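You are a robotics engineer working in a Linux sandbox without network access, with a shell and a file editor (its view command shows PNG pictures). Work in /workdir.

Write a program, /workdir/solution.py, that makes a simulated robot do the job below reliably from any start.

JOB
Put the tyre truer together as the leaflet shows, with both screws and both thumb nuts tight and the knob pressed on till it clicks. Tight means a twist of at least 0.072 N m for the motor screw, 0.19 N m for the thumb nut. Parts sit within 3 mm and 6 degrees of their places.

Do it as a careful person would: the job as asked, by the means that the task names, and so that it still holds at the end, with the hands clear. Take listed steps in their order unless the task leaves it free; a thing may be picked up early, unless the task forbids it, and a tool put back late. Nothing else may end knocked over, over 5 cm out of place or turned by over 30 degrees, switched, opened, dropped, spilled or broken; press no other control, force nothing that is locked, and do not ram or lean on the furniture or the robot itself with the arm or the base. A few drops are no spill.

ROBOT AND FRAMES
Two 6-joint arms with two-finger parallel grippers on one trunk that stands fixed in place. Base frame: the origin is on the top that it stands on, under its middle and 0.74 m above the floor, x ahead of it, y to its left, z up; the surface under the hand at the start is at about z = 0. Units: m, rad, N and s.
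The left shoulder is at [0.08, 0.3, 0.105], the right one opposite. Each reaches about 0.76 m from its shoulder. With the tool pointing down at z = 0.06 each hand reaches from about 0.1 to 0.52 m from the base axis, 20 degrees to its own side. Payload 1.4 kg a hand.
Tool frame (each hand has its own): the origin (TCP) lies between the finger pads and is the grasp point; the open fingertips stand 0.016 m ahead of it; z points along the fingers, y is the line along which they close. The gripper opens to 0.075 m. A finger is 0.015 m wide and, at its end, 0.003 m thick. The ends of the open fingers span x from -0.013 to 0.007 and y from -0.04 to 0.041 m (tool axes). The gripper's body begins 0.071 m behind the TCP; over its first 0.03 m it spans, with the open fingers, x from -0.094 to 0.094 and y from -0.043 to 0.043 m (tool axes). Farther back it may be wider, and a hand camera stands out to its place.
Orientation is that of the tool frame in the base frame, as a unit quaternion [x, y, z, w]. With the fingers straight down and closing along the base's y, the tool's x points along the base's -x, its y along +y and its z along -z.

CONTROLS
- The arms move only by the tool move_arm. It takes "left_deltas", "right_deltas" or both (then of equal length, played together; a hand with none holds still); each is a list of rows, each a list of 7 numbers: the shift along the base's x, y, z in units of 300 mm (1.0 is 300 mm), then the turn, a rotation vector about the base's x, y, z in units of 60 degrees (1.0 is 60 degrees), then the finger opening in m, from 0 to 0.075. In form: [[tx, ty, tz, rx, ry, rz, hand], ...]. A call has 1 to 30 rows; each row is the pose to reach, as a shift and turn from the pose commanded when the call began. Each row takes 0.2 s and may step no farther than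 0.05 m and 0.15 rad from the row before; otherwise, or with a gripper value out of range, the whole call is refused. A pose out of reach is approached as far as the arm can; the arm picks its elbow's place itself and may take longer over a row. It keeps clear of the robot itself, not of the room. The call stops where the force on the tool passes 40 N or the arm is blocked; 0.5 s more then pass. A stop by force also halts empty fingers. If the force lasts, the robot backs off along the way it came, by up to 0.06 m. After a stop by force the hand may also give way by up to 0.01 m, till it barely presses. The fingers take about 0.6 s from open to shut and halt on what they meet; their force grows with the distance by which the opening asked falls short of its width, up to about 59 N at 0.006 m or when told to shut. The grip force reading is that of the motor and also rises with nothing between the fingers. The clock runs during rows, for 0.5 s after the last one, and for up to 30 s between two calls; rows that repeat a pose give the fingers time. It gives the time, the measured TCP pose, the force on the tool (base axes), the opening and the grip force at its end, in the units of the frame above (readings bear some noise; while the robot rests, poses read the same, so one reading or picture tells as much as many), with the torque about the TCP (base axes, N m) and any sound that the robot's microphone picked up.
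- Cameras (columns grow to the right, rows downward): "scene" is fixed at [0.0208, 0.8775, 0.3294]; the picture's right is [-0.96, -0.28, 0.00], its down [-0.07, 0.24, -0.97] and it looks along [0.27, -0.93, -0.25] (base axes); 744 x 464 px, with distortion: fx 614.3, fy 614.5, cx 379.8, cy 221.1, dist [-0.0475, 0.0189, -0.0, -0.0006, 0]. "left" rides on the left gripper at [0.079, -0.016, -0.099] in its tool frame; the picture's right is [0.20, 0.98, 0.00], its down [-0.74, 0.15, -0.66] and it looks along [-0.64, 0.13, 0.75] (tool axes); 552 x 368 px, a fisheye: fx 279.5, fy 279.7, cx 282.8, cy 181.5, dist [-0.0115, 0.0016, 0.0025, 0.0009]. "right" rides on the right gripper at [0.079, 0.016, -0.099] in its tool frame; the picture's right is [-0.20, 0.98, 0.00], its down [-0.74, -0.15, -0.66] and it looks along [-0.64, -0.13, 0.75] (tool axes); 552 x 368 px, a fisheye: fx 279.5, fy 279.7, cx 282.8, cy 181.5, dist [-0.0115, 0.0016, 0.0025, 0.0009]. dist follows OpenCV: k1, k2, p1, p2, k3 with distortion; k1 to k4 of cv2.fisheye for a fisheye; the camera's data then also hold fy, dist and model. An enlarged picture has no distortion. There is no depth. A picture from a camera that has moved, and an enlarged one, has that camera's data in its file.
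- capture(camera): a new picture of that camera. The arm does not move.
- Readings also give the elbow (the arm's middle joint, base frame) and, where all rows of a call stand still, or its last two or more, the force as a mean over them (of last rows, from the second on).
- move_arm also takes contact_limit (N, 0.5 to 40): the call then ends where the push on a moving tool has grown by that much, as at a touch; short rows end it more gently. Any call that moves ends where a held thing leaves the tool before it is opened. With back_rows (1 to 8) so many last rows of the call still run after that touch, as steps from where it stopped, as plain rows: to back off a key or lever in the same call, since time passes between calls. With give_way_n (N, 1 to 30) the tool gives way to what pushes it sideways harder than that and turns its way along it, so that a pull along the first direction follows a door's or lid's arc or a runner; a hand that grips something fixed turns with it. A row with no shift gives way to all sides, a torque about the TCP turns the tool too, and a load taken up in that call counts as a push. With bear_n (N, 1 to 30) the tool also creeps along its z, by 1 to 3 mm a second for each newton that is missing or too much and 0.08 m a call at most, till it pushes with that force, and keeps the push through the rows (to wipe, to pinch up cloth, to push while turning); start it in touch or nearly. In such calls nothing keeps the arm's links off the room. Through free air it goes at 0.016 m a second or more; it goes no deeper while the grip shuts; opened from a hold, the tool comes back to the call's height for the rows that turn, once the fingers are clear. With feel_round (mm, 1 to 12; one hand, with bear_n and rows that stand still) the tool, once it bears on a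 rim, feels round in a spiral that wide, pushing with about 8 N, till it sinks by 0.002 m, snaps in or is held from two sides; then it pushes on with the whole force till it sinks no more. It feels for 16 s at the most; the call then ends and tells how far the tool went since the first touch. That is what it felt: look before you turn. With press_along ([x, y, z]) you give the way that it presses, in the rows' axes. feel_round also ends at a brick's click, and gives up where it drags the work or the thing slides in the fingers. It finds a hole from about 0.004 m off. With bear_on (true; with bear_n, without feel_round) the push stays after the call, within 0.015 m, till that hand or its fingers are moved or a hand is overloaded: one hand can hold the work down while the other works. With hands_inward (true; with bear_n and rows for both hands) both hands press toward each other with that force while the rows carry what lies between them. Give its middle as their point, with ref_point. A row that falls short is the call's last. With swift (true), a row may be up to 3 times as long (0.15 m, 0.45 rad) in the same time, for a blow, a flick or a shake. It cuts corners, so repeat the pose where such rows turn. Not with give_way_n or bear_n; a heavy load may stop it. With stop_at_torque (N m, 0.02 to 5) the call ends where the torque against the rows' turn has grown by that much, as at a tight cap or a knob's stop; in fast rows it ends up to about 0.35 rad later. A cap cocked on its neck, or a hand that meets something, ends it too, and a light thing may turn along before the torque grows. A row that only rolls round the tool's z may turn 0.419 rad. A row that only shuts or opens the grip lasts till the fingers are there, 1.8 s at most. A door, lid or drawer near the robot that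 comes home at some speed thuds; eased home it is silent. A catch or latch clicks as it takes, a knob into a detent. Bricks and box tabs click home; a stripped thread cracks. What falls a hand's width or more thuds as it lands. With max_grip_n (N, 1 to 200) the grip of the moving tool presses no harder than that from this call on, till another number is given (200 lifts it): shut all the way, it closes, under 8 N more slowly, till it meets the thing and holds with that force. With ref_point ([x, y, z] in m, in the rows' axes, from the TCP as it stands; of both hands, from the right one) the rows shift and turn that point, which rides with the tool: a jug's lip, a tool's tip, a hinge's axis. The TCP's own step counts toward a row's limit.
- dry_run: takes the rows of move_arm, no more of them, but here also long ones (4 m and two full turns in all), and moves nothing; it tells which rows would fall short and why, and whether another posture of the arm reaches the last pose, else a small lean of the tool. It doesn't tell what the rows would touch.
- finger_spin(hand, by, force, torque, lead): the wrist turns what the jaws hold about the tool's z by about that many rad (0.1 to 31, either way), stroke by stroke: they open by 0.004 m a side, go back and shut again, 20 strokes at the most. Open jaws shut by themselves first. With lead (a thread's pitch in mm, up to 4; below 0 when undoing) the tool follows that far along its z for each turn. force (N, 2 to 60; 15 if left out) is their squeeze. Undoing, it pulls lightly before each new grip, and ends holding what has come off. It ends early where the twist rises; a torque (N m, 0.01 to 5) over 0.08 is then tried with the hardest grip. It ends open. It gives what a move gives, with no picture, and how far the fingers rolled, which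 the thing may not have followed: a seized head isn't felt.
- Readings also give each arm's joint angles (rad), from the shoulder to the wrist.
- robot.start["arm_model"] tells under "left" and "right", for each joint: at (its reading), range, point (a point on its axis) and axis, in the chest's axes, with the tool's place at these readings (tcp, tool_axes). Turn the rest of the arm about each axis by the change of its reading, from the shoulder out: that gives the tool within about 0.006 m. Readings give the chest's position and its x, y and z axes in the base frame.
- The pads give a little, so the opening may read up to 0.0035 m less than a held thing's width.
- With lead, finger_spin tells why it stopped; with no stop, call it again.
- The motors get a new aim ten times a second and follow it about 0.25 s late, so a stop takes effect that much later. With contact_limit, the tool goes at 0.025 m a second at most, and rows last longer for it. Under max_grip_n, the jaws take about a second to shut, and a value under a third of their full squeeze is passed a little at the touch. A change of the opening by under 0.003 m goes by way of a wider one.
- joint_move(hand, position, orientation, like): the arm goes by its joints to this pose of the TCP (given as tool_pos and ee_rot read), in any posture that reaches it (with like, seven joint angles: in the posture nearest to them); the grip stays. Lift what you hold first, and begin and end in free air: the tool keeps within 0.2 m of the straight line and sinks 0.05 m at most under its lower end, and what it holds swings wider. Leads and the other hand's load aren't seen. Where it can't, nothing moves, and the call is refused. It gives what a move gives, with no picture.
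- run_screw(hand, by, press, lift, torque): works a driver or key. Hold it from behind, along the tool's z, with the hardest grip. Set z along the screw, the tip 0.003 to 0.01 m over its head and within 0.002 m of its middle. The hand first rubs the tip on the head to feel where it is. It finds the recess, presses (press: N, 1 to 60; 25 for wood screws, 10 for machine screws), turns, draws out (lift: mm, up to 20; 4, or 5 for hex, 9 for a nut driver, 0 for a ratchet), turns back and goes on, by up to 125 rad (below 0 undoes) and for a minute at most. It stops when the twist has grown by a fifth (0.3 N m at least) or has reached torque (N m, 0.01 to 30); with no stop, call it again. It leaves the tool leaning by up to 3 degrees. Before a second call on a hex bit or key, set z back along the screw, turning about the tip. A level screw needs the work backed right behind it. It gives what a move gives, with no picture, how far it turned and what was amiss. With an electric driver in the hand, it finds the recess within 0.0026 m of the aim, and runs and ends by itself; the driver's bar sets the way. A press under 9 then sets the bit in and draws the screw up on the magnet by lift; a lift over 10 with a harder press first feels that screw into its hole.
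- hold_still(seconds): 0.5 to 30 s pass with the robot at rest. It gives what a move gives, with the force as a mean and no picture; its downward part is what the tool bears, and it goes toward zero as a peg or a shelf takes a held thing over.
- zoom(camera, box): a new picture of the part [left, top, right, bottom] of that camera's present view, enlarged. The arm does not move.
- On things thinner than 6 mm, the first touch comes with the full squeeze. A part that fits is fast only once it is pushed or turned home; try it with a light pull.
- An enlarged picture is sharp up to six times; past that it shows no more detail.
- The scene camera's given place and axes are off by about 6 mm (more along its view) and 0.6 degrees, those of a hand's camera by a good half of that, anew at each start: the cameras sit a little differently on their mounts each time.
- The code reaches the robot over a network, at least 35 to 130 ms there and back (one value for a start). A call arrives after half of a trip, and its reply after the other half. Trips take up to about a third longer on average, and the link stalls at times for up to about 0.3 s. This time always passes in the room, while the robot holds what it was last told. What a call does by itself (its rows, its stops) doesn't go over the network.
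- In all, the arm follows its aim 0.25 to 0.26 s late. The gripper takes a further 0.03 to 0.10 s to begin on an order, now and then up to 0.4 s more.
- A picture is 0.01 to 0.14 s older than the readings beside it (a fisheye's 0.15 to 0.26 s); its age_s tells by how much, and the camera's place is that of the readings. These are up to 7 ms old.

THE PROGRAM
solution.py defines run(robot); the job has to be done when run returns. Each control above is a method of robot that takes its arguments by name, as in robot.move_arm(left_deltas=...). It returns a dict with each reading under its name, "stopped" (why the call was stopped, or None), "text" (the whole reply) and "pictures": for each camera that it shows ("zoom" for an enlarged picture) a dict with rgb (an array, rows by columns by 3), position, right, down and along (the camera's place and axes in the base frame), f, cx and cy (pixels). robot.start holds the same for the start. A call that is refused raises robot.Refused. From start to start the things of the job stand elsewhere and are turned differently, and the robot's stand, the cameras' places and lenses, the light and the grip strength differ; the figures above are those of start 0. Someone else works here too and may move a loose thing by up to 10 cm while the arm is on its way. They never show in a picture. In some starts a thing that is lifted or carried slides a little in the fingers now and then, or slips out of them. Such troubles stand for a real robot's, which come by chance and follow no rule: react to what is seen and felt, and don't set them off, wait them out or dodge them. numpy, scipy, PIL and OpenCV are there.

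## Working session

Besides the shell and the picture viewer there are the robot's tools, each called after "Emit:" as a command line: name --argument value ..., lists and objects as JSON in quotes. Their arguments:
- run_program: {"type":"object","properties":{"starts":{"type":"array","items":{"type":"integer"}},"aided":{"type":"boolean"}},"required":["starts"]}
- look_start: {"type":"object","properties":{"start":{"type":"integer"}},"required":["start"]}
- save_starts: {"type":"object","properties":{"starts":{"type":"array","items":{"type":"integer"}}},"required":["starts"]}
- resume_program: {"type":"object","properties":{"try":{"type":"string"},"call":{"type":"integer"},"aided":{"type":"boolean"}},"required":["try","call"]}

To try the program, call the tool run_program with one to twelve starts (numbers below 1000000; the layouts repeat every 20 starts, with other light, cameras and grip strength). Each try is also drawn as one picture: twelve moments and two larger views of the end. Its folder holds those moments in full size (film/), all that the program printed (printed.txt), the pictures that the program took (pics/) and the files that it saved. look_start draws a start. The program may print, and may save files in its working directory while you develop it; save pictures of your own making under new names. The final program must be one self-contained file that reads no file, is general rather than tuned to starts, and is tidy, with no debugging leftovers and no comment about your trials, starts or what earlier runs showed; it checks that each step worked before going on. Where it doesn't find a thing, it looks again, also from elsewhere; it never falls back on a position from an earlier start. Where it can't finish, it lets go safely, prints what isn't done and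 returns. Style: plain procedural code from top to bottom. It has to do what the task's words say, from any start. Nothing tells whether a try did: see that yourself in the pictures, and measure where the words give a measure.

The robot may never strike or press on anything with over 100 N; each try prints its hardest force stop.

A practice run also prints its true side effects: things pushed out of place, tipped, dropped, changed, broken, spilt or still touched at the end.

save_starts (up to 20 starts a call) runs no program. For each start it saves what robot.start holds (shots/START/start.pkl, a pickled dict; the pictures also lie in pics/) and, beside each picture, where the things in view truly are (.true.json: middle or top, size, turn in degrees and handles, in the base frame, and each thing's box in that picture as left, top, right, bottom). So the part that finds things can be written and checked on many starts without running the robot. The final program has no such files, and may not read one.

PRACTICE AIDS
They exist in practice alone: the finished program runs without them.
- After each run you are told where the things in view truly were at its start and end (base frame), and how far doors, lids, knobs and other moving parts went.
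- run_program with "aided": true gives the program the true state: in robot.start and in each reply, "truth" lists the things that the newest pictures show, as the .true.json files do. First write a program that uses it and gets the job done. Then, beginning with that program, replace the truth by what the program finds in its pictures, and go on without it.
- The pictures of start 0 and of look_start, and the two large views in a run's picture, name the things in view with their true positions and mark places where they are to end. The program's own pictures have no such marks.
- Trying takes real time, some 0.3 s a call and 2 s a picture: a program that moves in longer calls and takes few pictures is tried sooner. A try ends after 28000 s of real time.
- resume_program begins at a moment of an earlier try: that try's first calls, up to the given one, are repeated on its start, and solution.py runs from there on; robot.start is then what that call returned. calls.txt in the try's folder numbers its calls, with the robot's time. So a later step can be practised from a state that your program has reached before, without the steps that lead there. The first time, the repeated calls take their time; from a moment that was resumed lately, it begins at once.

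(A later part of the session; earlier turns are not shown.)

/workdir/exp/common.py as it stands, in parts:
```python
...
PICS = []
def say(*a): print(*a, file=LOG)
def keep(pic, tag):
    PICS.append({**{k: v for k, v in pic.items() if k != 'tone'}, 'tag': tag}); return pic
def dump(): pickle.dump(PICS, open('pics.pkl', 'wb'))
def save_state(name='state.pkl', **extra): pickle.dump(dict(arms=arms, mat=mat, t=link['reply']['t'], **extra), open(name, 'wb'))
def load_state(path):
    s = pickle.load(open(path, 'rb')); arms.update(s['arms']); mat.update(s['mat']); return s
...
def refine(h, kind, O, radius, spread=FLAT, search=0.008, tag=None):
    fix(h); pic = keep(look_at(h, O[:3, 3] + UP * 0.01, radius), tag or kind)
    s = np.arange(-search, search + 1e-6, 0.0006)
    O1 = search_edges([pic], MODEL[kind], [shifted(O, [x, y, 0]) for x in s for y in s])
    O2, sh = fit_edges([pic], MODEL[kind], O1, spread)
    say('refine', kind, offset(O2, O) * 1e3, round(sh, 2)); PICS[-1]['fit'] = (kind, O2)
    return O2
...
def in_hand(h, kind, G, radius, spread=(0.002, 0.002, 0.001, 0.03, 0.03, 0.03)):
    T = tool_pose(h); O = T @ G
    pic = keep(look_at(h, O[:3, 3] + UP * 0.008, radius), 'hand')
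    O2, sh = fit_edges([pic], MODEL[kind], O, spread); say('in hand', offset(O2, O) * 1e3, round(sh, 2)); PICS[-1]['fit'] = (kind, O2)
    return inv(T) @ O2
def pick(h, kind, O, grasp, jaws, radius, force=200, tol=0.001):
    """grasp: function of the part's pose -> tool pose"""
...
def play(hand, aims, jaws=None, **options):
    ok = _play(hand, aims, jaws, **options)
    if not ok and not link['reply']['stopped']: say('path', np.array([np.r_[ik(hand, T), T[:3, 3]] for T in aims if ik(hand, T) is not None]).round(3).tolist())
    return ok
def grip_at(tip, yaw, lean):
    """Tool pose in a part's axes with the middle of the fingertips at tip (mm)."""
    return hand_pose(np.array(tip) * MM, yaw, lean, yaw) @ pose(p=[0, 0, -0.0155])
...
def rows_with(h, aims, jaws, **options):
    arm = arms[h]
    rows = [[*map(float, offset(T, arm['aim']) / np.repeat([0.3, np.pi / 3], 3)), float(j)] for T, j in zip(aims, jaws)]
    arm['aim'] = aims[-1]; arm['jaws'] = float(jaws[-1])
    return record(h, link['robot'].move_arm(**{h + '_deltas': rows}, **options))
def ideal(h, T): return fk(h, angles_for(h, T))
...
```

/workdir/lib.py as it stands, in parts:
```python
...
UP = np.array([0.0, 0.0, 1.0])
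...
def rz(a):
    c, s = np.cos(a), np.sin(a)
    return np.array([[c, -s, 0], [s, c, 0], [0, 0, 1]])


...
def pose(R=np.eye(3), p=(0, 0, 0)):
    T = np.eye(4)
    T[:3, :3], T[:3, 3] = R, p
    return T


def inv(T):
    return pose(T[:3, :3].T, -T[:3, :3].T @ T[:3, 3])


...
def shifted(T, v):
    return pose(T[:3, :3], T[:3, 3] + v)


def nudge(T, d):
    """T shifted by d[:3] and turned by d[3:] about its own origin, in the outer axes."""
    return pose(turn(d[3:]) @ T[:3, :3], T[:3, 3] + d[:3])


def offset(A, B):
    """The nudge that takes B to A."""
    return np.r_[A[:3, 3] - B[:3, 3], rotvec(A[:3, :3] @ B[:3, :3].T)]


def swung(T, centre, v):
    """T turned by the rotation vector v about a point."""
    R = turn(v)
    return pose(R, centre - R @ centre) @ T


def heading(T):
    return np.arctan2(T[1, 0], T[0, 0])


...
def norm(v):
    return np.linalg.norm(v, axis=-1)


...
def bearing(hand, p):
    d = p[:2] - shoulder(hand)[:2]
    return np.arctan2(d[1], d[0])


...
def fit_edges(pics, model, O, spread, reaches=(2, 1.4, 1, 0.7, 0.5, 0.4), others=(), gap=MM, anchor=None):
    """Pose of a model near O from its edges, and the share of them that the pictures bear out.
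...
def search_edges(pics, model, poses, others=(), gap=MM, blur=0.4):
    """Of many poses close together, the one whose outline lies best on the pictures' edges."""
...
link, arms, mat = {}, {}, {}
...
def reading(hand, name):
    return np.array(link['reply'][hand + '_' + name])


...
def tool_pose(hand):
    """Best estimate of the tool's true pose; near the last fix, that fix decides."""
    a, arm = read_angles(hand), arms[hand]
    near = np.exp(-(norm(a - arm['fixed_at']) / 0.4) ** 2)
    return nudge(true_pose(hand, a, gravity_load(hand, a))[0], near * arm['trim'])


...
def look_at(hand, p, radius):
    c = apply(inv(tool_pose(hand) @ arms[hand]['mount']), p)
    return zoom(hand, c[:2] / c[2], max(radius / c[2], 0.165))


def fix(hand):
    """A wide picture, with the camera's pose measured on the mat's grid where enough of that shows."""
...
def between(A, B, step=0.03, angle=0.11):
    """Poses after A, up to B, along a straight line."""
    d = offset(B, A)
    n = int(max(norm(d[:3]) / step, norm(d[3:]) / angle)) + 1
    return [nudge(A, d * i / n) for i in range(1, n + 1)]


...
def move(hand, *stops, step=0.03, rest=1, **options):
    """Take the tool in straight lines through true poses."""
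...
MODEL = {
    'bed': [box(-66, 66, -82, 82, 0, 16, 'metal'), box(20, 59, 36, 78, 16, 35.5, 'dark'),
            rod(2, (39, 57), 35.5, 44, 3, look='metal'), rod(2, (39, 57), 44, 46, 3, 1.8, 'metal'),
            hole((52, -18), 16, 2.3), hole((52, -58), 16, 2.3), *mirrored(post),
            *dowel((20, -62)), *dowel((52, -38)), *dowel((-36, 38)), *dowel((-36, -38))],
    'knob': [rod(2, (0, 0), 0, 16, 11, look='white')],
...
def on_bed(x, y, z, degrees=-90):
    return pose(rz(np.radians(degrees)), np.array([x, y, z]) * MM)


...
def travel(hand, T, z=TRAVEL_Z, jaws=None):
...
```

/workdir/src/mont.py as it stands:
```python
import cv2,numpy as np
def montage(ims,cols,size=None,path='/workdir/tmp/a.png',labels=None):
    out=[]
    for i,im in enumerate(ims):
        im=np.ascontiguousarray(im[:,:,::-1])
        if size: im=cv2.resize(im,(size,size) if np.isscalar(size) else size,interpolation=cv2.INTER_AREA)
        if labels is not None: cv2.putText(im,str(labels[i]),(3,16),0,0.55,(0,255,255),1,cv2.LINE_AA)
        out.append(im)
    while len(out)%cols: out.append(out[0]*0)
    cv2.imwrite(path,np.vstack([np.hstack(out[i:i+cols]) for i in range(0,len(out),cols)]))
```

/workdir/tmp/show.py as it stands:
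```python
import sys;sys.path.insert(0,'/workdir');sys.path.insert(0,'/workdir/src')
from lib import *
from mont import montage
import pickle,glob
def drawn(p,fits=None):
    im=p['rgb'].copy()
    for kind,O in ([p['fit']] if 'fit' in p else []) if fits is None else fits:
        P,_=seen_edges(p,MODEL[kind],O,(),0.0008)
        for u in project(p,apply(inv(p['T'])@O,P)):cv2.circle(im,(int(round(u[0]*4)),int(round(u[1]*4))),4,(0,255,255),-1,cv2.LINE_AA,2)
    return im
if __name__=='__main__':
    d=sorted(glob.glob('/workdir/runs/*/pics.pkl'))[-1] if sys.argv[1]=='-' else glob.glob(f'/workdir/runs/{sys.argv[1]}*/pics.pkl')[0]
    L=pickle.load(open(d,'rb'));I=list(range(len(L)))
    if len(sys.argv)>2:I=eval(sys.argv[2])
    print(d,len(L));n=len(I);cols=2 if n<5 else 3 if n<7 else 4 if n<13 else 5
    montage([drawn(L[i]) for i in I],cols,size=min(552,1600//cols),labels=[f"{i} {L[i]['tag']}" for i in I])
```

```bash
cd /workdir && cat exp/common.py exp/e4.py build.py tmp/last.sh
```

```text
import pickle, time
np.set_printoptions(precision=2, suppress=True, linewidth=200)
LOG = open('log.txt', 'w', buffering=1)
PICS = []
def say(*a): print(*a, file=LOG)
def keep(pic, tag):
    PICS.append({**{k: v for k, v in pic.items() if k != 'tone'}, 'tag': tag}); return pic
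def dump(): pickle.dump(PICS, open('pics.pkl', 'wb'))
def save_state(name='state.pkl', **extra): pickle.dump(dict(arms=arms, mat=mat, t=link['reply']['t'], **extra), open(name, 'wb'))
def load_state(path):
    s = pickle.load(open(path, 'rb')); arms.update(s['arms']); mat.update(s['mat']); return s
def report(h, tag=''):
    r = link['reply']
    extra = {k: v for k, v in r.items() if k not in ('pictures', 'text', 'truth', 'stopped', 't') and not any(w in k for w in ('tool_pos', 'ee_rot', '_force', 'torque', 'finger_gap', 'joint angles', 'elbow', 'chest', 'joints allow', 'mean force', 'arm_model', 'times;'))}
    say(tag, 't', r['t'], 'stop', r['stopped'], 'p', tool_pose(h)[:3, 3] * 1e3, 'F', reading(h, 'force'), 'gap', reading(h, 'finger_gap') * 1e3, reading(h, 'finger_force'), extra)
NAMES = {'truer motor': 'motor', 'wheel spindle': 'spindle', 'spindle clamp': 'clamp', 'abrasive block': 'block', 'motor screw': 'screw', 'thumb nut': 'nut', 'speed knob': 'knob', 'truer bed': 'bed'}
def truth(start):
    import json
    out = {}
    for t in json.load(open(f'/workdir/shots/{start % 20}/pics/000_scene.true.json'))['things']:
        if t['name'] in NAMES:
            k = NAMES[t['name']]; R = rz(np.radians(t['yaw'] + (90 if k == 'bed' else 0)))
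            c = np.array(t['centre'][:2] + [t['foot_top_z'][0]])
            out.setdefault(k, []).append(pose(R, c + R @ {'motor': [0.0046, 0.0188, 0], 'block': [0, -0.002, 0]}.get(k, [0, 0, 0])))
    return out
def calibrate(h):
    travel(h, raised(h, tool_pose(h), 0.15))
    res = []
    for p, yaw in [((0.3, 0.2, 0.15), 0.0), ((0.36, 0.1, 0.135), -1.2), ((0.3, 0.1, 0.14), 0.6)]:
        travel(h, leaning(h, np.array(p) * [1, SIDE[h], 1], yaw * SIDE[h]))
        if len(res) < 1:
            d, sh = fingertip_offset(h); res.append(d); say(h, 'tips', d * 1e3, sh)
            arms[h]['mount'] = shifted(arms[h]['mount'], -d)
        before = tool_pose(h); pic = fix(h); say('fix', pic['fixed'], offset(tool_pose(h), before) * 1e3)
FLAT = [0.003, 0.003, 0, 0, 0, 0.05]
def refine(h, kind, O, radius, spread=FLAT, search=0.008, tag=None):
    fix(h); pic = keep(look_at(h, O[:3, 3] + UP * 0.01, radius), tag or kind)
    s = np.arange(-search, search + 1e-6, 0.0006)
    O1 = search_edges([pic], MODEL[kind], [shifted(O, [x, y, 0]) for x in s for y in s])
    O2, sh = fit_edges([pic], MODEL[kind], O1, spread)
    say('refine', kind, offset(O2, O) * 1e3, round(sh, 2)); PICS[-1]['fit'] = (kind, O2)
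    return O2
def settle(h, T, lift=0.012, tol=0.0004, tries=6, ztol=0.001):
    goal = aims_for(h, [T])[0]
    for i in range(tries):
        approach(h, goal, lift); pic = fix(h); e = offset(T, tool_pose(h)); say('  settle', pic['fixed'], e * 1e3)
        if norm(e[:2]) < tol and abs(e[2]) < ztol and norm(e[3:]) < 0.015: break
        goal = nudge(goal, e * (1 if norm(e[:3]) > 0.001 else 0.6))
def in_hand(h, kind, G, radius, spread=(0.002, 0.002, 0.001, 0.03, 0.03, 0.03)):
    T = tool_pose(h); O = T @ G
    pic = keep(look_at(h, O[:3, 3] + UP * 0.008, radius), 'hand')
    O2, sh = fit_edges([pic], MODEL[kind], O, spread); say('in hand', offset(O2, O) * 1e3, round(sh, 2)); PICS[-1]['fit'] = (kind, O2)
    return inv(T) @ O2
def pick(h, kind, O, grasp, jaws, radius, force=200, tol=0.001):
    """grasp: function of the part's pose -> tool pose"""
    travel(h, shifted(grasp(O), UP * 0.035), jaws=jaws)
    O = refine(h, kind, O, radius); G = grasp(O)
    move(h, shifted(G, UP * 0.01)); settle(h, G, tol=tol, tries=3)
    set_jaws(h, 0, 6, max_grip_n=force); report(h, 'grasp'); fix(h); held = inv(tool_pose(h)) @ O
    held = in_hand(h, kind, held, radius)
    move(h, shifted(tool_pose(h), UP * 0.02)); report(h, 'lift'); held = in_hand(h, kind, held, radius)
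    return held, O
def descend(h, held, P, bed, n, radius, step=0.002, every=3, stop=12):
    f0 = reading(h, 'force')
    for i in range(n):
        e = (P - tool_pose(h) @ held)[:3, 3]
        move(h, shifted(tool_pose(h), np.r_[0.5 * e[:2], -step]), rest=2); fix(h)
        say('   in bed', offset(inv(bed) @ tool_pose(h) @ held, inv(bed) @ P) * 1e3, 'F', reading(h, 'force'), link['reply'].get('heard'))
        if i % every == every - 1: keep(look_at(h, P[:3, 3], radius), 'down')
        if link['reply']['stopped'] or reading(h, 'force')[2] - f0[2] > stop: break
_record = record
def record(hand, reply):
    a = ik(hand, arms[hand]['aim']); ok = _record(hand, reply)
    if not ok: say('CUT', reply['stopped'], {k: v for k, v in reply.items() if 'reach' in k}, 'aim', a, 'read', read_angles(hand))
    elif reply.get('heard'): say('HEARD', reply['heard'])
    return ok
_play = play
def play(hand, aims, jaws=None, **options):
    ok = _play(hand, aims, jaws, **options)
    if not ok and not link['reply']['stopped']: say('path', np.array([np.r_[ik(hand, T), T[:3, 3]] for T in aims if ik(hand, T) is not None]).round(3).tolist())
    return ok
def grip_at(tip, yaw, lean):
    """Tool pose in a part's axes with the middle of the fingertips at tip (mm)."""
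    return hand_pose(np.array(tip) * MM, yaw, lean, yaw) @ pose(p=[0, 0, -0.0155])
def spin(h, **kw):
    r = link['robot'].finger_spin(hand=h, **kw); link['reply'] = r; arms[h]['aim'] = read_pose(h); arms[h]['jaws'] = float(reading(h, 'finger_gap')); fix(h); report(h, 'spin')
    say('   yaw', np.degrees(heading(tool_pose(h) @ pose(FLIP))), 'torque', reading(h, 'wrist_torque'))
def height(h, kind, P, bed, radius, lo=-0.006, hi=0.006, tag='h'):
    fix(h); pic = keep(look_at(h, P[:3, 3] + UP * 0.01, radius), tag)
    O = search_edges([pic], MODEL[kind], [shifted(P, UP * z) for z in np.arange(lo, hi, 0.0002)])
    O, sh = fit_edges([pic], MODEL[kind], O, [0.0003, 0.0003, 0.003, 0.02, 0.02, 0], (0.7, 0.5, 0.4)); PICS[-1]['fit'] = (kind, O)
    say('  height', offset(inv(bed) @ O, inv(bed) @ P) * 1e3, round(sh, 2)); return O
def rows_with(h, aims, jaws, **options):
    arm = arms[h]
    rows = [[*map(float, offset(T, arm['aim']) / np.repeat([0.3, np.pi / 3], 3)), float(j)] for T, j in zip(aims, jaws)]
    arm['aim'] = aims[-1]; arm['jaws'] = float(jaws[-1])
    return record(h, link['robot'].move_arm(**{h + '_deltas': rows}, **options))
def ideal(h, T): return fk(h, angles_for(h, T))
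def strokes(h, kind, P, bed, O, G, sweep, n, jaws, force, floor, radius, lift=0.008, every=1):
    """G: tool pose in the part's frame at the start of a stroke. floor: lowest tool z."""
    c = O[:3, 3].copy(); trim = np.zeros(6); m = int(sweep / 0.14) + 1
    def start():
        T = pose(P[:3, :3], c) @ G; T[2, 3] = max(T[2, 3], floor); return T
    def arc(T, trim): return [nudge(ideal(h, swung(T, c, -UP * a)), trim) for a in np.linspace(0, sweep, m + 1)]
    lag = offset(arms[h]['aim'], ideal(h, tool_pose(h))); say('lag', lag * 1e3); lag[2] = max(lag[2], -0.005)
    A = arc(tool_pose(h), lag); trim = np.r_[0, 0, -0.002, 0, 0, 0]
    for i in range(n):
        T0 = tool_pose(h)
        rows_with(h, A[:1] * 2 + A[1:] + A[-1:] * 2, [0] * (m + 4), max_grip_n=force(i) if callable(force) else force)
        say(i, 'turned', offset(tool_pose(h), swung(T0, c, -UP * sweep)) * 1e3, 'F', reading(h, 'force'), 'tq', reading(h, 'wrist_torque'), reading(h, 'finger_gap'), reading(h, 'finger_force'))
        T = start(); A = arc(T, trim); up = [shifted(a, UP * lift) for a in A[::-1]]
        seq = [arms[h]['aim']] * 2 + up[:1] * 2 + up[1:] + [shifted(A[0], UP * lift * u) for u in (1, 0.7, 0.4, 0.2, 0, 0)]
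        rows_with(h, seq, [jaws] * len(seq))
        for k in range(3):
            fix(h); e = offset(T, tool_pose(h)); trim += 0.7 * e; say('    err', e * 1e3, 'trim', trim[:3] * 1e3)
            if norm(e[:2]) < 0.002 and abs(e[2]) < 0.0012: break
            A = arc(T, trim); seq = [shifted(A[0], UP * lift * u) for u in (1, 1, 1, 0.7, 0.4, 0.2, 0, 0)]; rows_with(h, seq, [jaws] * len(seq))
        if i % every == 0:
            pic = keep(look_at(h, c + UP * 0.01, radius), f's{i}')
            O, sh = fit_edges([pic], MODEL[kind], search_edges([pic], MODEL[kind], [shifted(O, UP * z) for z in np.arange(-0.002, 0.001, 0.0002)]), [0.0002, 0.0002, 0.003, 0, 0, 0], (0.7, 0.5, 0.4)); PICS[-1]['fit'] = (kind, O)
            c = O[:3, 3].copy(); say('    part', offset(inv(bed) @ O, inv(bed) @ P)[:3] * 1e3, round(sh, 2))
    return O
def run(robot):
    try: main(robot)
    finally: dump()
def main(robot):
    link.update(robot=robot, reply=robot.start)
    s = load_state('/workdir/runs/014_start0/state.pkl'); W, bed = s['W'], s['bed']; h = 'left'
    O = pose(rz(-0.3), W['screw'][0][:3, 3])
    g = lambda O: pose(rz(-0.9), O[:3, 3]) @ grip_at([0, 0, 7.5], 0, 0.0)
    say(angles_for(h, g(O)))
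    held, O = pick(h, 'screw', O, g, 0.02, 0.02, force=30, tol=0.0006)
    held[:3, :3] = held[:3, :3] @ rz(-0.9 - heading(O))
    P = bed @ on_bed(52, -18, 16, 78); T = shifted(P, UP * 0.012) @ inv(held)
    say(angles_for(h, T))
    travel(h, shifted(T, UP * 0.008), 0.11)
    held = in_hand(h, 'screw', held, 0.02); bed = refine(h, 'bed', bed, 0.1, search=0.001)
    P = bed @ on_bed(52, -18, 16, 78)
    p = keep(look_at(h, P[:3, 3], 0.025), 'hover'); p['fit'] = ('motor', bed @ on_bed(52, -38, 16))
    descend(h, held, P, bed, 17, 0.02, every=80, stop=1.5)
    held = in_hand(h, 'screw', held, 0.02)
    save_state(W=W, bed=bed, held=held)
    O = height(h, 'screw', P, bed, 0.02); O[:3, :3] = P[:3, :3]
    strokes(h, 'screw', P, bed, O, grip_at([0, 0, 8], 0, 0), 1.25, 24, 0.016, 25, 0.006 + 0.0206 + 0.0155 + 0.001, 0.02)
    move(h, shifted(tool_pose(h), UP * 0.02)); save_state(W=W, bed=bed)
import sys,glob
parts=sorted(glob.glob('/workdir/mod/*.py'))
src=''.join(open(p).read() for p in parts)
open('/workdir/lib.py','w').write(src)
for e in sys.argv[1:]: src+='\n\n'+open(e).read()
open('/workdir/solution.py','w').write(src)
cd /workdir; d=$(ls -d runs/* | tail -1); cat $d/log.txt | sed 's/\], \[/\n/g' | tail -${1:-80}; tail -1 $d/calls.txt; python tmp/show.py - $2
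```

View /workdir/start0/pics/000_scene.png

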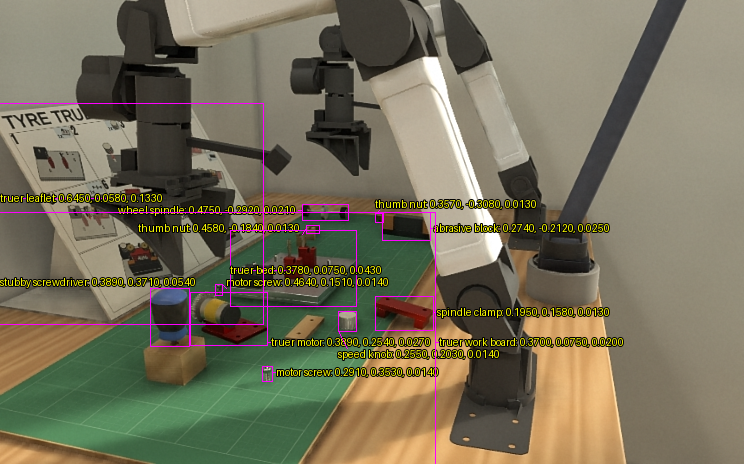

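```bash
cd /workdir && cat tmp/show.py && ls runs runs/021_start0 data src && cat shots/0/pics/000_scene.true.json | python -m json.tool | head -120
```

```text
import sys;sys.path.insert(0,'/workdir');sys.path.insert(0,'/workdir/src')
from lib import *
from mont import montage
import pickle,glob
def drawn(p,fits=None):
    im=p['rgb'].copy()
    for kind,O in ([p['fit']] if 'fit' in p else []) if fits is None else fits:
        P,_=seen_edges(p,MODEL[kind],O,(),0.0008)
        for u in project(p,apply(inv(p['T'])@O,P)):cv2.circle(im,(int(round(u[0]*4)),int(round(u[1]*4))),4,(0,255,255),-1,cv2.LINE_AA,2)
    return im
if __name__=='__main__':
    d=sorted(glob.glob('/workdir/runs/*/pics.pkl'))[-1] if sys.argv[1]=='-' else glob.glob(f'/workdir/runs/{sys.argv[1]}*/pics.pkl')[0]
    L=pickle.load(open(d,'rb'));I=list(range(len(L)))
    if len(sys.argv)>2:I=eval(sys.argv[2])
    print(d,len(L));n=len(I);cols=2 if n<5 else 3 if n<7 else 4 if n<13 else 5
    montage([drawn(L[i]) for i in I],cols,size=min(552,1600//cols),labels=[f"{i} {L[i]['tag']}" for i in I])
data:
cal11.pkl
cal6.pkl
close0.pkl
close11.pkl

runs:
002_start1
003_start6
004_start6
005_start11
005_start6
006_start11
007_start0
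008_start11
009_start11
010_start11
011_start0
012_start0
013_start0
014_start0
015_start0
016_start0
017_start0
018_start0
019_start0
020_start0
021_start0

runs/021_start0:
calls.txt
film
film.png
log.txt
pics
pics.pkl
printed.txt
solution.py
steps.pkl

src:
__pycache__
dev0.py
dimfit.py
edge.py
kin.py
mont.py
vis.py
{
    "time_s": 0.0,
    "things": [
        {
            "name": "truer motor",
            "centre": [
                0.389,
                0.254,
                0.027
            ],
            "size": [
                0.073,
                0.053,
                0.043
            ],
            "yaw": 161.0,
            "tilt": 0,
            "foot_top_z": [
                0.006,
                0.049
            ],
            "box": [
                190,
                292,
                267,
                345
            ]
        },
        {
            "name": "wheel spindle",
            "centre": [
                0.475,
                -0.292,
                0.021
            ],
            "size": [
                0.094,
                0.031,
                0.031
            ],
            "yaw": -177.0,
            "tilt": 0,
            "foot_top_z": [
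                0.006,
                0.037
            ],
            "box": [
                302,
                204,
                348,
                220
            ]
        },
        {
            "name": "spindle clamp",
            "centre": [
                0.195,
                0.158,
                0.013
            ],
            "size": [
                0.07,
                0.025,
                0.019
            ],
            "yaw": 172.0,
            "tilt": 7,
            "foot_top_z": [
                0.0,
                0.027
            ],
            "box": [
                375,
                296,
                433,
                330
            ]
        },
        {
            "name": "abrasive block",
            "centre": [
                0.274,
                -0.212,
                0.025
            ],
            "size": [
                0.108,
                0.023,
                0.038
            ],
            "yaw": -9.0,
            "tilt": 0,
            "foot_top_z": [
                0.006,
                0.044
            ],
            "box": [
                382,
                212,
                430,
                240
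            ]
        },
        {
            "name": "motor screw",
            "centre": [
                0.464,
                0.151,
                0.014
            ],
            "size": [
                0.009,
                0.009,
                0.015
            ],
            "yaw": 57.0,
            "tilt": 0,
            "foot_top_z": [
                0.006,
                0.021
```

```bash
cd /workdir && grep -h -E "settle|grasp" runs/01[0-9]_*/log.txt runs/020*/log.txt | cut -c1-120 | head -70; echo; cat runs/020_start0/log.txt | cut -c1-170 | sed -n 20,60p
```

```text
  settle True [ 0.9   1.    0.93  6.3  -2.54 -3.06]
  settle True [-0.36 -0.64 -0.08  1.76 -3.47 -1.69]
grasp t 40.2 stop None p [259.77 206.6   27.24] F [0.2 0.  1.9] gap 20.400000000000002 58.9 {}
  settle True [-1.38 -2.43  0.17 -0.13 -8.25 -6.58]
  settle True [ 0.58 -0.01  2.94 -3.29 -6.67 -0.83]
  settle True [-0.52  0.64 -0.66 -0.22 -1.   -1.02]
  settle True [ 0.35 -1.27  2.    0.33 -0.74 -4.49]
  settle True [ 0.3   0.59 -1.32  0.15  5.    3.4 ]
  settle True [-0.27 -0.04 -2.15 -0.88  1.28  3.93]
  settle True [-0.73 -3.11 -0.24  1.75 -2.05 -8.02]
  settle True [ 0.94  0.38  0.37 -2.79  1.36 -1.61]
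  settle True [-0.75 -0.61 -1.45 -3.12 -1.03  4.62]
grasp t 92.9 stop None p [406.87 263.51  42.39] F [1.9 0.1 1.1] gap 52.3 59.1 {}
  settle True [ -1.47  -2.72  -0.74   1.72  -1.89 -12.82]
  settle True [ 0.21  0.57 -0.12 -1.72  0.05  0.64]
grasp t 90.2 stop None p [405.85 263.13  41.06] F [ 2.7 -1.8  2.1] gap 52.6 59.4 {}
  settle True [-0.21 -2.27  0.46  1.89  3.04 -4.49]
  settle True [ 0.29 -0.45 -0.15  0.98 -4.79 -1.24]
grasp t 90.3 stop None p [406.69 265.46  40.53] F [ 3.8 -1.   2.4] gap 52.6 59.4 {}
  settle True [ 0.01 -0.24 -1.05  1.64  1.22 -9.06]
  settle True [ 0.02 -1.99 -2.09  3.16 -2.3  -6.28]
  settle True [ 0.97 -0.44  2.46  2.22 -4.67 -4.27]
  settle True [ 0.23 -0.44 -0.21  0.8  -0.8   1.65]
grasp t 135.6 stop None p [468.68 154.1   28.  ] F [-0.7  0.9 -0.3] gap 7.7 45.8 {}
  settle True [  0.73  -2.96   0.98  -3.66 -13.27  -6.73]
  settle True [-0.37  0.57 -1.32  2.61  1.6   3.78]
  settle True [ 0.68 -0.23  1.64  0.46 -2.5  -0.17]
grasp t 135.7 stop None p [468.84 154.45  27.24] F [0.8 0.2 0.1] gap 7.7 45.8 {}
  settle True [-0.31 -2.06 -0.03  3.88 -4.6  -9.46]
  settle True [ 0.62  0.11  1.13  2.41 -4.81 -0.42]
  settle True [-0.05  0.12 -1.19 -1.33 -1.53 -0.53]
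grasp t 135.6 stop None p [468.49 153.55  26.98] F [ 2.9 -0.3  0.3] gap 7.7 44.1 {}
  settle True [ -0.27  -2.34   1.36  -1.36 -11.43  -5.1 ]
  settle True [ 1.25 -0.2   3.91  0.27 -7.92 -3.27]
  settle True [ 0.57  0.22 -1.14  0.55  2.34  1.  ]
grasp t 135.6 stop None p [469.03 153.86  30.67] F [-3.   1.7 -0.5] gap 7.7 46.2 {}

   in bed [-1.06  0.57  5.76  6.37 -5.11 -4.25] F [ 1.3 -0.3  0.6] None
   in bed [-0.1  -0.13  5.3   5.79 -8.43 -3.85] F [-1.6  0.8 -0.2] None
   in bed [  1.16  -0.78   4.65   3.42 -14.09  -4.23] F [-0.4  1.1  1. ] None
   in bed [  1.18  -0.81   4.47   3.25 -14.36  -4.26] F [ 3.4 -1.1  3.3] None
in hand [-0.12 -0.2   0.29 -0.77  2.41 -0.01] 0.94
  height [ 0.09  0.    3.67  0.09  4.32 -0.  ] 0.62
lag [-2.56  0.26 -5.75  2.15  7.8   3.33]
0 turned [-0.84  0.01  0.16 -4.7  -2.59 11.24] F [-3.8  2.1 -0.5] tq [-0.05 -0.08  0.02] 0.0077 46.0
    err [-0.47  0.26  1.15 -1.15  0.41  1.87] trim [-0.33  0.18 -1.19]
    part [0. 0. 2.] 0.17
1 turned [ 1.34  0.94  1.33 -1.53 -5.42  8.42] F [-3.7  2.4 -0.9] tq [-0.03  0.01  0.03] 0.0 45.2
    err [-0.2  -0.04  1.49  0.57 -0.84 -0.46] trim [-0.47  0.15 -0.15]
    err [-0.17 -0.11  0.7  -0.06  0.25 -1.2 ] trim [-0.58  0.07  0.34]
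    part [-0.04  0.    2.62] 0.1
2 turned [ 0.35  0.6   2.66 -3.41 -6.67  7.3 ] F [-2.4  2.  -0.4] tq [-0.07  0.    0.  ] 0.0 0.1
    err [ 0.14  0.72  0.73 -2.2  -1.12  7.62] trim [-0.49  0.58  0.85]
    part [-0.06  0.    2.78] 0.14
3 turned [ 1.17  2.    2.9  -3.32 -0.93 12.01] F [ 0.9 -1.1  0.3] tq [0.01 0.02 0.02] 0.0 0.1
    err [0.12 0.52 0.56 3.45 4.19 0.89] trim [-0.4   0.94  1.24]
    part [-0.09 -0.    2.71] 0.19
4 turned [ 0.2   1.45  3.31  1.24 -6.78 13.31] F [-2.5  1.3 -0.4] tq [0.   0.01 0.02] 0.0 0.0
    err [ 0.2  -0.73 -1.63 -1.75 -2.33 -3.55] trim [-0.26  0.43  0.1 ]
    err [-0.11 -0.59 -0.25  0.16  1.36 -4.39] trim [-0.34  0.02 -0.07]
    part [-0.11 -0.01  3.25] 0.14
5 turned [ 0.18  0.8   1.45  1.43 -4.31  8.1 ] F [-3.1  2.9 -1.2] tq [-0.01 -0.04  0.05] 0.0002 0.0
    err [ 0.19  0.08 -1.16 -0.54 -0.9   5.49] trim [-0.21  0.08 -0.89]
    part [-0.1  -0.01  2.96] 0.12
6 turned [ 1.4   0.4   0.39 -2.74 -4.44 13.95] F [-3.7  1.6 -1.2] tq [-0.02 -0.02  0.01] 0.0 45.4
    err [-0.05 -0.2   1.36 -2.09  0.39  4.26] trim [-0.24 -0.06  0.06]
    err [-0.53 -0.02 -0.78 -1.67 -0.22 -2.72] trim [-0.61 -0.08 -0.49]
    part [-0.12 -0.02  3.14] 0.16
7 turned [ 1.18  1.71  0.18 -2.64  0.82  7.58] F [-1.7 -0.3 -1.3] tq [0.02 0.   0.03] 0.0 0.1
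    err [ 0.4  -0.3  -0.11  1.03 -0.81  2.52] trim [-0.33 -0.29 -0.56]
    part [-0.15 -0.02  2.86] 0.13
8 turned [-0.4   1.34  0.74 -4.13 -8.09 15.01] F [-4.7  3.8 -1.2] tq [ 0.01 -0.02  0.  ] 0.0 44.5
    err [-0.26  0.88 -1.83  0.88  3.3   0.63] trim [-0.51  0.33 -1.84]
    err [0.15 0.8  0.7  1.22 2.52 0.36] trim [-0.41  0.89 -1.35]
    part [-0.19 -0.02  2.71] 0.12
9 turned [ 1.08  2.28  0.2  -1.05 -1.21 10.62] F [-3.8  2.1  0. ] tq [ 0.01 -0.03 -0.01] 0.0 0.1
    err [-0.57 -1.24 -0.77  0.5  -3.3  -6.63] trim [-0.81  0.02 -1.89]
    part [-0.31 -0.03  3.23] 0.19
```

```bash
cd /workdir && cat runs/020_start0/printed.txt | tail -30; cat exp/e2.py; python - <<'E'
import json
for s in range(20):
    t=json.load(open(f'shots/{s}/pics/000_scene.true.json'))['things']
    ab={'truer motor':'M','wheel spindle':'Sp','spindle clamp':'C','abrasive block':'B','motor screw':'s','thumb nut':'n','speed knob':'K','truer bed':'BED'}
    print(s,' '.join(f"{ab[x['name']]}({x['centre'][0]*1e3:.0f},{x['centre'][1]*1e3:.0f}{'/%d'%x['tilt'] if x['tilt'] else ''})" for x in t if x['name'] in ab))
E
```

```text
def run(robot):
    try: main(robot)
    finally: dump()
def main(robot):
    link.update(robot=robot, reply=robot.start)
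    s = load_state('/workdir/runs/011_start0/state2.pkl'); W, bed = s['W'], s['bed']; h = 'left'
    link['size'] = (552, 368)
    O = W['motor'][0]
    # motor at yaw 161 -> camera on the -y side needs yaw 251: roll -109+8 fine
    g = lambda O: O @ grip_at([-14.65, -27.5, 20], np.pi / 2, 0.22)
    say(angles_for(h, g(O)))
    held, O = pick(h, 'motor', O, g, 0.068, 0.055)
    P = bed @ on_bed(52, -38, 16); T = shifted(P, UP * 0.015) @ inv(held)
    travel(h, shifted(T, UP * 0.012), 0.13)
    held = in_hand(h, 'motor', held, 0.055); bed = refine(h, 'bed', bed, 0.1, search=0.001)
    P = bed @ on_bed(52, -38, 16); T = shifted(P, UP * 0.015) @ inv(held)
    settle(h, T, tol=0.0007, ztol=0.002, tries=4); keep(look_at(h, P[:3, 3], 0.06), 'hover'); report(h, 'hover')
    descend(h, held, P, bed, 10, 0.06)
    set_jaws(h, 0.064); move(h, raised(h, tool_pose(h), 0.1)); fix(h); p = keep(look_at(h, P[:3, 3], 0.06), 'end'); p['fit'] = ('motor', P)
    save_state(W=W, bed=bed)
0 M(389,254) Sp(475,-292) C(195,158/7) B(274,-212) s(464,151) s(291,353) n(357,-308) n(458,-184) K(255,203) BED(378,75)
1 M(424,92) Sp(434,-346) C(434,-229) B(218,-372) s(260,244) n(206,-12) n(343,-348) K(167,-86) BED(328,-75)
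2 M(459,155) Sp(488,-146) C(229,-284) B(188,-138/5) s(511,81) s(273,-63) n(256,77) n(425,-424) K(283,258) BED(378,-25)
3 M(284,218) Sp(483,-254) C(270,-246) B(459,-383) s(375,114) s(520,145) n(234,-137) n(504,-14) K(221,142) BED(378,-25)
4 M(449,46) Sp(433,-270) C(233,-396) B(462,-471) s(247,58) s(345,48) n(375,-4) n(354,-262) K(377,44) BED(378,-125)
5 M(351,213) Sp(157,45) C(260,-216) B(427,-88) s(438,43) s(262,401) n(429,190) n(167,-186) K(406,327) BED(328,75)
6 M(382,135) Sp(351,-231) C(238,-261) B(453,-337) s(482,163) s(262,47) n(493,-211) n(399,-436) K(197,135/22) BED(378,-25)
7 M(203,75) Sp(390,-125/13) C(360,-200) B(277,-273) s(344,305) n(495,-176) n(87,-83) K(441,171) BED(378,25)
8 M(223,220) Sp(477,-190) C(370,-215) B(463,-326) s(319,348) s(255,137) n(197,-175/35) n(219,48) K(255,340) BED(378,25)
9 M(416,141) Sp(170,-156) C(359,-443) B(376,-363) s(425,-67) s(227,-24) n(192,-20) n(180,-329) K(200,148) BED(328,-75)
10 M(421,266) Sp(138,-76/4) C(274,-360) B(425,-261) s(473,-62) s(327,224) n(236,-223) n(202,-157) K(349,178) BED(328,25)
11 M(402,222) Sp(383,-226) C(285,-253) B(506,-254) s(386,269) s(268,4) n(395,-334) n(262,71) K(244,151) BED(378,75)
12 M(222,71) Sp(485,-228) C(211,-165/7) B(396,-403) s(318,256) s(474,174) n(228,-263) n(260,-65) K(322,185) BED(378,-25)
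13 M(217,250) Sp(250,-383) C(259,-245) B(324,-492) s(464,111) n(347,-405) n(146,28/31) K(165,-148) BED(328,-75)
14 M(333,230) Sp(340,-140) C(258,-318) B(404,-368) s(298,156) n(286,-257) n(115,58) K(416,306) BED(328,25)
15 M(291,284) Sp(383,-402) C(261,-36) B(353,-306) s(241,-197) n(465,-281) n(342,-159) K(496,221) BED(378,-25)
16 M(200,18/12) Sp(470,-225) C(190,-109) B(455,-333) s(307,241) s(515,-77) n(249,-319) n(280,-246) K(450,208) BED(378,-75)
17 M(192,99/7) Sp(409,-274) C(510,120) B(215,-227) s(308,-135) s(255,259) n(226,193) n(219,9) K(274,199) BED(378,25)
18 M(222,86) Sp(367,-393) C(218,-176/7) B(275,-327) s(352,86) s(198,-53) n(365,130) n(242,-245) K(267,157) BED(378,-25)
19 M(434,184) Sp(412,-225) C(228,-41) B(172,-213) s(205,-100) s(148,-103) n(335,-211) n(294,-96) K(446,31) BED(328,25)
```

```bash
cd /workdir && cat >> exp/common.py <<'E'
def attempt(h, goal, lift=0.014, side_step=0.005):
    side = rz(bearing(h, goal[:3, 3]))[:, 1]
    top = shifted(goal, UP * lift); now = arms[h]['aim']
    up = shifted(now, UP * max(top[2, 3] - now[2, 3], 0))
    aims = between(now, up) + [up] + between(up, nudge(top, np.r_[side * side_step, 0, 0, 0.03]))
    aims += [aims[-1], nudge(top, np.r_[side * side_step / 2, 0, 0, 0.015]), top] + [shifted(goal, UP * z) for z in np.arange(lift - 0.002, -0.0001, -0.002)] + [goal]
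    return play(h, aims)
def insert(h, kind, held, P, bed, mouth, below, radius, tries=8, stats=0):
    T = shifted(P, UP * (mouth + 0.005)) @ inv(held); trim = np.zeros(6)
    for i in range(2):
        attempt(h, nudge(ideal(h, T), trim), 0.008); fix(h); e = offset(T, tool_pose(h)); trim += e; say('  hover', e * 1e3)
    T = shifted(P, UP * (mouth - below)) @ inv(held); n = 0
    for i in range(tries):
        attempt(h, nudge(ideal(h, T), trim), below + 0.007); fix(h)
        O = tool_pose(h) @ held; e = offset(P, O); ok = -e[2] < mouth - 0.0015
        say('  try', ok, e * 1e3, 'F', reading(h, 'force'), link['reply'].get('heard'))
        if ok:
            n += 1
            if n > stats: return True
        else:
            trim[:2] += 0.7 * e[:2]; trim[3:] += 0.5 * e[3:]
            if i < 6: keep(look_at(h, P[:3, 3] + UP * mouth, radius), 'rim')['fit'] = (kind, O)
    return ok
E
cat > exp/e6.py <<'E'
def main(robot):
    link.update(robot=robot, reply=robot.start)
    s = load_state('/workdir/runs/014_start0/state.pkl'); W, bed = s['W'], s['bed']; h = 'left'
    O = pose(rz(-0.3), W['screw'][0][:3, 3])
    g = lambda O: pose(rz(-0.9), O[:3, 3]) @ grip_at([0, 0, 8], 0, 0.0)
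    held, O = pick(h, 'screw', O, g, 0.02, 0.02, force=30, tol=0.0006)
    held[:3, :3] = held[:3, :3] @ rz(-0.9 - heading(O))
    P = bed @ on_bed(52, -18, 16, 70); T = shifted(P, UP * 0.012) @ inv(held)
    travel(h, shifted(T, UP * 0.008), 0.11)
    held = in_hand(h, 'screw', held, 0.02); bed = refine(h, 'bed', bed, 0.1, search=0.001)
    P = bed @ on_bed(52, -18, 16, 70)
    insert(h, 'screw', held, P, bed, 0.0046, 0.006, 0.02, tries=30, stats=12)
    held = in_hand(h, 'screw', held, 0.02); bed = refine(h, 'bed', bed, 0.1, search=0.001)
    save_state(W=W, bed=bed, held=held)
E
python build.py exp/common.py exp/e6.py
```

```text
(no output)
```

Emit:
resume_program --try "014_start0" --call 120

```text
start 0: the program crashed; ended at 119 s after 0 calls; force stops 0; side effects: none; picture: runs/022_start0/film.png
truly, at the start (base frame, m): truer motor middle [0.389, 0.254, 0.027], turned 161.0 degrees; wheel spindle middle [0.475, -0.292, 0.021], turned -177.0 degrees; spindle clamp middle [0.195, 0.158, 0.013], turned 172.0 degrees; abrasive block middle [0.274, -0.212, 0.025], turned -9.0 degrees; motor screw middle [0.464, 0.151, 0.014], turned 57.0 degrees; motor screw middle [0.291, 0.353, 0.014], turned 135.0 degrees; thumb nut middle [0.357, -0.308, 0.013], turned -19.0 degrees; thumb nut middle [0.458, -0.184, 0.013], turned -9.0 degrees; speed knob middle [0.255, 0.203, 0.014], turned -146.0 degrees; stubby screwdriver middle [0.389, 0.371, 0.054], turned 76.0 degrees; truer bed middle [0.378, 0.075, 0.043], turned -90.0 degrees; truer work board middle [0.37, 0.075, 0.02], turned -90.0 degrees; truer leaflet middle [0.645, 0.058, 0.133], turned -91.0 degrees
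truly, at the end (base frame, m): truer motor middle [0.411, 0.041, 0.043], turned -90.0 degrees; wheel spindle middle [0.475, -0.296, 0.021], turned -177.0 degrees; spindle clamp middle [0.195, 0.158, 0.013], turned 172.0 degrees; abrasive block middle [0.274, -0.212, 0.025], turned -9.0 degrees; motor screw middle [0.464, 0.151, 0.014], turned 57.0 degrees; motor screw middle [0.291, 0.353, 0.014], turned 135.0 degrees; thumb nut middle [0.357, -0.308, 0.013], turned -18.0 degrees; thumb nut middle [0.458, -0.184, 0.013], turned -9.0 degrees; speed knob middle [0.417, 0.132, 0.05], turned -146.0 degrees; truer bed middle [0.378, 0.075, 0.043], turned -90.0 degrees; truer work board middle [0.37, 0.075, 0.02], turned -90.0 degrees; truer leaflet middle [0.645, 0.058, 0.133], turned -91.0 degrees; stubby screwdriver middle [0.389, 0.371, 0.054], turned 74.0 degrees
Traceback (most recent call last):
KeyError: 'run'
```

```bash
cd /workdir && sh tmp/last.sh 70
```

```text
120 119.4 s zoom
/workdir/runs/021_start0/pics.pkl 0Traceback (most recent call last):
  File "/workdir/tmp/show.py", line 16, in <module>
    montage([drawn(L[i]) for i in I],cols,size=min(552,1600//cols),labels=[f"{i} {L[i]['tag']}" for i in I])
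    ~~~~~~~^^^^^^^^^^^^^^^^^^^^^^^^^^^^^^^^^^^^^^^^^^^^^^^^^^^^^^^^^^^^^^^^^^^^^^^^^^^^^^^^^^^^^^^^^^^^^^^^^
  File "/workdir/src/mont.py", line 10, in montage
    cv2.imwrite(path,np.vstack([np.hstack(out[i:i+cols]) for i in range(0,len(out),cols)]))
                     ~~~~~~~~~^^^^^^^^^^^^^^^^^^^^^^^^^^^^^^^^^^^^^^^^^^^^^^^^^^^^^^^^^^^^
    return _nx.concatenate(arrs, 0, dtype=dtype, casting=casting)
           ~~~~~~~~~~~~~~~^^^^^^^^^^^^^^^^^^^^^^^^^^^^^^^^^^^^^^^
ValueError: need at least one array to concatenate
```

```bash
cd /workdir && cat >> exp/common.py <<'E'
def run(robot):
    try: main(robot)
    finally: dump()
E
python build.py exp/common.py exp/e6.py
```

```text
(no output)
```

Emit:
resume_program --try "014_start0" --call 120

```text
start 0: the program ran to its end; ended at 211 s after 64 calls; force stops 0; side effects: truer screw0 is still touched; truer screw0 does not stay where it was left; picture: runs/023_start0/film.png
truly, at the start (base frame, m): truer motor middle [0.389, 0.254, 0.027], turned 161.0 degrees; wheel spindle middle [0.475, -0.292, 0.021], turned -177.0 degrees; spindle clamp middle [0.195, 0.158, 0.013], turned 172.0 degrees; abrasive block middle [0.274, -0.212, 0.025], turned -9.0 degrees; motor screw middle [0.464, 0.151, 0.014], turned 57.0 degrees; motor screw middle [0.291, 0.353, 0.014], turned 135.0 degrees; thumb nut middle [0.357, -0.308, 0.013], turned -19.0 degrees; thumb nut middle [0.458, -0.184, 0.013], turned -9.0 degrees; speed knob middle [0.255, 0.203, 0.014], turned -146.0 degrees; stubby screwdriver middle [0.389, 0.371, 0.054], turned 76.0 degrees; truer bed middle [0.378, 0.075, 0.043], turned -90.0 degrees; truer work board middle [0.37, 0.075, 0.02], turned -90.0 degrees; truer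 leaflet middle [0.645, 0.058, 0.133], turned -91.0 degrees
truly, at the end (base frame, m): truer motor middle [0.412, 0.042, 0.043], turned -89.0 degrees; wheel spindle middle [0.475, -0.296, 0.021], turned -177.0 degrees; spindle clamp middle [0.195, 0.158, 0.013], turned 172.0 degrees; abrasive block middle [0.274, -0.212, 0.025], turned -9.0 degrees; motor screw middle [0.43, 0.057, 0.029], turned 178.0 degrees; motor screw middle [0.291, 0.353, 0.014], turned 135.0 degrees; thumb nut middle [0.357, -0.308, 0.013], turned -18.0 degrees; thumb nut middle [0.458, -0.184, 0.013], turned -9.0 degrees; speed knob middle [0.417, 0.132, 0.05], turned -146.0 degrees; truer bed middle [0.378, 0.075, 0.043], turned -90.0 degrees; truer work board middle [0.37, 0.075, 0.02], turned -90.0 degrees; truer leaflet middle [0.645, 0.058, 0.133], turned -91.0 degrees; stubby screwdriver middle [0.388, 0.371, 0.054], turned 69.0 degrees
```

```bash
cd /workdir && sh tmp/last.sh 70
```

```text
refine screw [ 1.25 -0.2   0.    0.    0.    0.  ] 0.96
  settle True [  0.06  -1.57   2.37  -4.32 -10.7   -6.92]
  settle True [-0.05 -1.08  1.1   2.    0.67 -2.19]
  settle True [-0.27  0.45 -3.62  1.7   1.99 -1.29]
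grasp t 135.8 stop None p [469.52 152.95  29.98] F [-2.5  1.5 -0.5] gap 7.7 44.6 {}
in hand [-0.19  0.07  0.17  1.89 -0.69 -0.02] 0.96
lift t 137.1 stop None p [469.84 153.1   50.95] F [ 6.3 -2.6  1.3] gap 7.7 44.0 {}
in hand [-0.09  0.08  0.19 -1.52 -1.74  0.04] 0.93
in hand [-0.   -0.1   0.18  2.85  0.97  0.01] 0.96
refine bed [-0.42 -0.09 -0.    0.   -0.    1.74] 0.74
  hover [-1.48 -0.12 -2.79 -2.23  6.92 -4.96]
  hover [ 1.32 -0.63  2.38  1.56 -4.91  0.42]
  try True [-0.54  0.05 -1.32 -0.48  0.95  3.81] F [ 7.6 -3.7  2.3] None
  try True [-0.84 -0.48 -1.19 -1.6   4.75  3.72] F [ 0.2  0.5 -0.1] None
  try True [-1.13 -0.64 -2.09 -1.    0.24  0.89] F [0.3 0.7 0.6] None
  try False [-2.58 -0.15 -5.7   3.41  7.8   0.45] F [ 3.9 -1.7  3.2] None
  try False [ 0.86 -0.82 -5.83 -0.59 -1.67  4.03] F [ 6.6 -2.2  5.1] None
  try True [-1.   -0.15 -0.97 -4.14  2.54 -0.06] F [0.4 0.4 1.2] None
  try True [-0.68 -0.2  -1.8  -3.72  8.28 -0.72] F [0.3 0.2 0.8] None
  try True [-0.75  0.53 -1.55 -5.45  0.65 -0.16] F [ 0.  -0.4  0.6] None
  try True [-1.04 -0.18  0.37 -3.66  3.43 -2.58] F [ 4.6 -2.5  1.1] None
  try False [-0.76  0.97 -5.74  3.08  7.07 -1.04] F [ 5.9 -2.4  5.1] None
  try False [ 0.71  0.11 -5.86  1.3   2.61 -3.66] F [ 8.1 -2.7  6.4] None
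  try True [-0.43  0.49 -1.93  1.38 -0.47  4.54] F [1.7 0.5 1.1] None
  try True [-0.62 -0.23 -1.81 -2.37 -4.2  -0.75] F [0.5 0.2 1.1] None
  try True [-1.01  0.04 -2.12 -0.18 -3.62  1.86] F [ 1.  -0.9  1.4] None
  try True [-0.91 -0.2   0.27 -4.07 -1.75  1.6 ] F [0.3 1.2 1.3] None
  try False [-0.59  0.16 -5.85 -3.62 -3.21 -0.59] F [ 3.9 -1.9  4.4] None
  try True [-1.5  -0.98 -1.14 -5.31  3.96  2.87] F [-1.5  1.1  1.1] None
  try True [-0.46 -0.77 -0.7  -1.21  1.44  0.36] F [0.7 0.  1.4] None
in hand [-0.02  0.1   0.03  5.59  6.02  0.01] 0.84
refine bed [ 0.51  0.29 -0.   -0.   -0.    5.84] 0.73
184 210.8 s zoom
/workdir/runs/023_start0/pics.pkl 9
```

```bash
cd /workdir && cat >> exp/common.py <<'E'
def gauge(h, kind, bed, at, fitted, lo, hi, radius, tag):
    """Refit the bed with what is on it, then the height of the part at its place."""
    P = bed @ at
    pic = keep(look_at(h, P[:3, 3] + UP * 0.01, radius), tag)
    model = MODEL['bed']
    s = np.arange(-0.003, 0.0031, 0.0005)
    base = bed @ fitted[0][1]
    B = search_edges([pic], MODEL[fitted[0][0]], [shifted(base, [x, y, 0]) for x in s for y in s])
    B, sh = fit_edges([pic], MODEL[fitted[0][0]], B, [0.002, 0.002, 0, 0, 0, 0.02], (1, 0.7, 0.5, 0.4))
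    new = B @ inv(fitted[0][1]); P = new @ at
    O = search_edges([pic], MODEL[kind], [shifted(P, UP * z) for z in np.arange(lo, hi, 0.0002)], [(MODEL[k], new @ a) for k, a in fitted])
    O, sh2 = fit_edges([pic], MODEL[kind], O, [0.0002, 0.0002, 0.003, 0, 0, 0], (0.7, 0.5, 0.4), [(MODEL[k], new @ a) for k, a in fitted]); pic['fit'] = (kind, O); PICS[-1]['fit'] = (kind, O)
    say('    bed moved', offset(new, bed)[[0, 1, 5]] * 1e3, round(sh, 2), 'part', offset(O, P)[:3] * 1e3, round(sh2, 2))
    return new, (O - P)[2, 3]
def strokes2(h, kind, bed, at, fitted, z, G, sweep, n, jaws, force, floor, radius, lift=0.008, press=0.002):
    m = int(sweep / 0.14) + 1
    def start():
        T = shifted(bed @ at, UP * z) @ G; T[2, 3] = max(T[2, 3], floor); return T
    def arc(T, trim): return [nudge(ideal(h, swung(T, (bed @ at)[:3, 3], -UP * a)), trim) for a in np.linspace(0, sweep, m + 1)]
    lag = offset(arms[h]['aim'], ideal(h, tool_pose(h))); say('lag', lag * 1e3); lag[2] = max(lag[2], -0.005)
    A = arc(tool_pose(h), lag); trim = np.r_[0, 0, -0.002, 0, 0, 0]
    for i in range(n):
        T0 = tool_pose(h); c = (bed @ at)[:3, 3]
        rows_with(h, A[:1] * 2 + [shifted(a, -UP * press) for a in A[1:] + A[-1:] * 2], [0] * (m + 4), max_grip_n=force(i) if callable(force) else force)
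        say(i, 'turned', offset(tool_pose(h), swung(T0, c, -UP * sweep)) * 1e3, 'F', reading(h, 'force'), 'tq', reading(h, 'wrist_torque'), reading(h, 'finger_gap'), reading(h, 'finger_force'))
        T = start(); A = arc(T, trim); up = [shifted(a, UP * lift) for a in A[::-1]]
        seq = [arms[h]['aim']] * 2 + up[:1] * 2 + up[1:] + [shifted(A[0], UP * lift * u) for u in (1, 0.7, 0.4, 0.2, 0, 0)]
        rows_with(h, seq, [jaws] * len(seq))
        fix(h); bed, z = gauge(h, kind, bed, at, fitted, z - 0.002, z + 0.001, radius, f's{i}'); T = start()
        for k in range(3):
            if k: fix(h)
            e = offset(T, tool_pose(h)); trim += 0.5 * e; say('    err', e * 1e3, 'trim', trim[:3] * 1e3)
            if norm(e[:2]) < 0.002 and -0.002 < e[2] < 0.0025: break
            A = arc(T, trim); seq = [shifted(A[0], UP * lift * u) for u in (1, 1, 1, 0.7, 0.4, 0.2, 0, 0)]; rows_with(h, seq, [jaws] * len(seq))
    return bed
E
cat > exp/e7.py <<'E'
def main(robot):
    link.update(robot=robot, reply=robot.start)
    s = load_state('/workdir/runs/023_start0/state.pkl'); W, bed = s['W'], s['bed']; h = 'left'
    at = on_bed(52, -18, 16, 70); fitted = [('motor', on_bed(52, -38, 16))]
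    fix(h); bed, z = gauge(h, 'screw', bed, at, fitted, -0.002, 0.003, 0.035, 'first')
    bed = strokes2(h, 'screw', bed, at, fitted, z, grip_at([0, 0, 8], 0, 0), 1.25, 22, 0.016, 20, 0.006 + 0.0206 + 0.0155 + 0.001, 0.035)
    move(h, shifted(tool_pose(h), UP * 0.02)); save_state(W=W, bed=bed)
E
python build.py exp/common.py exp/e7.py
```

```text
(no output)
```

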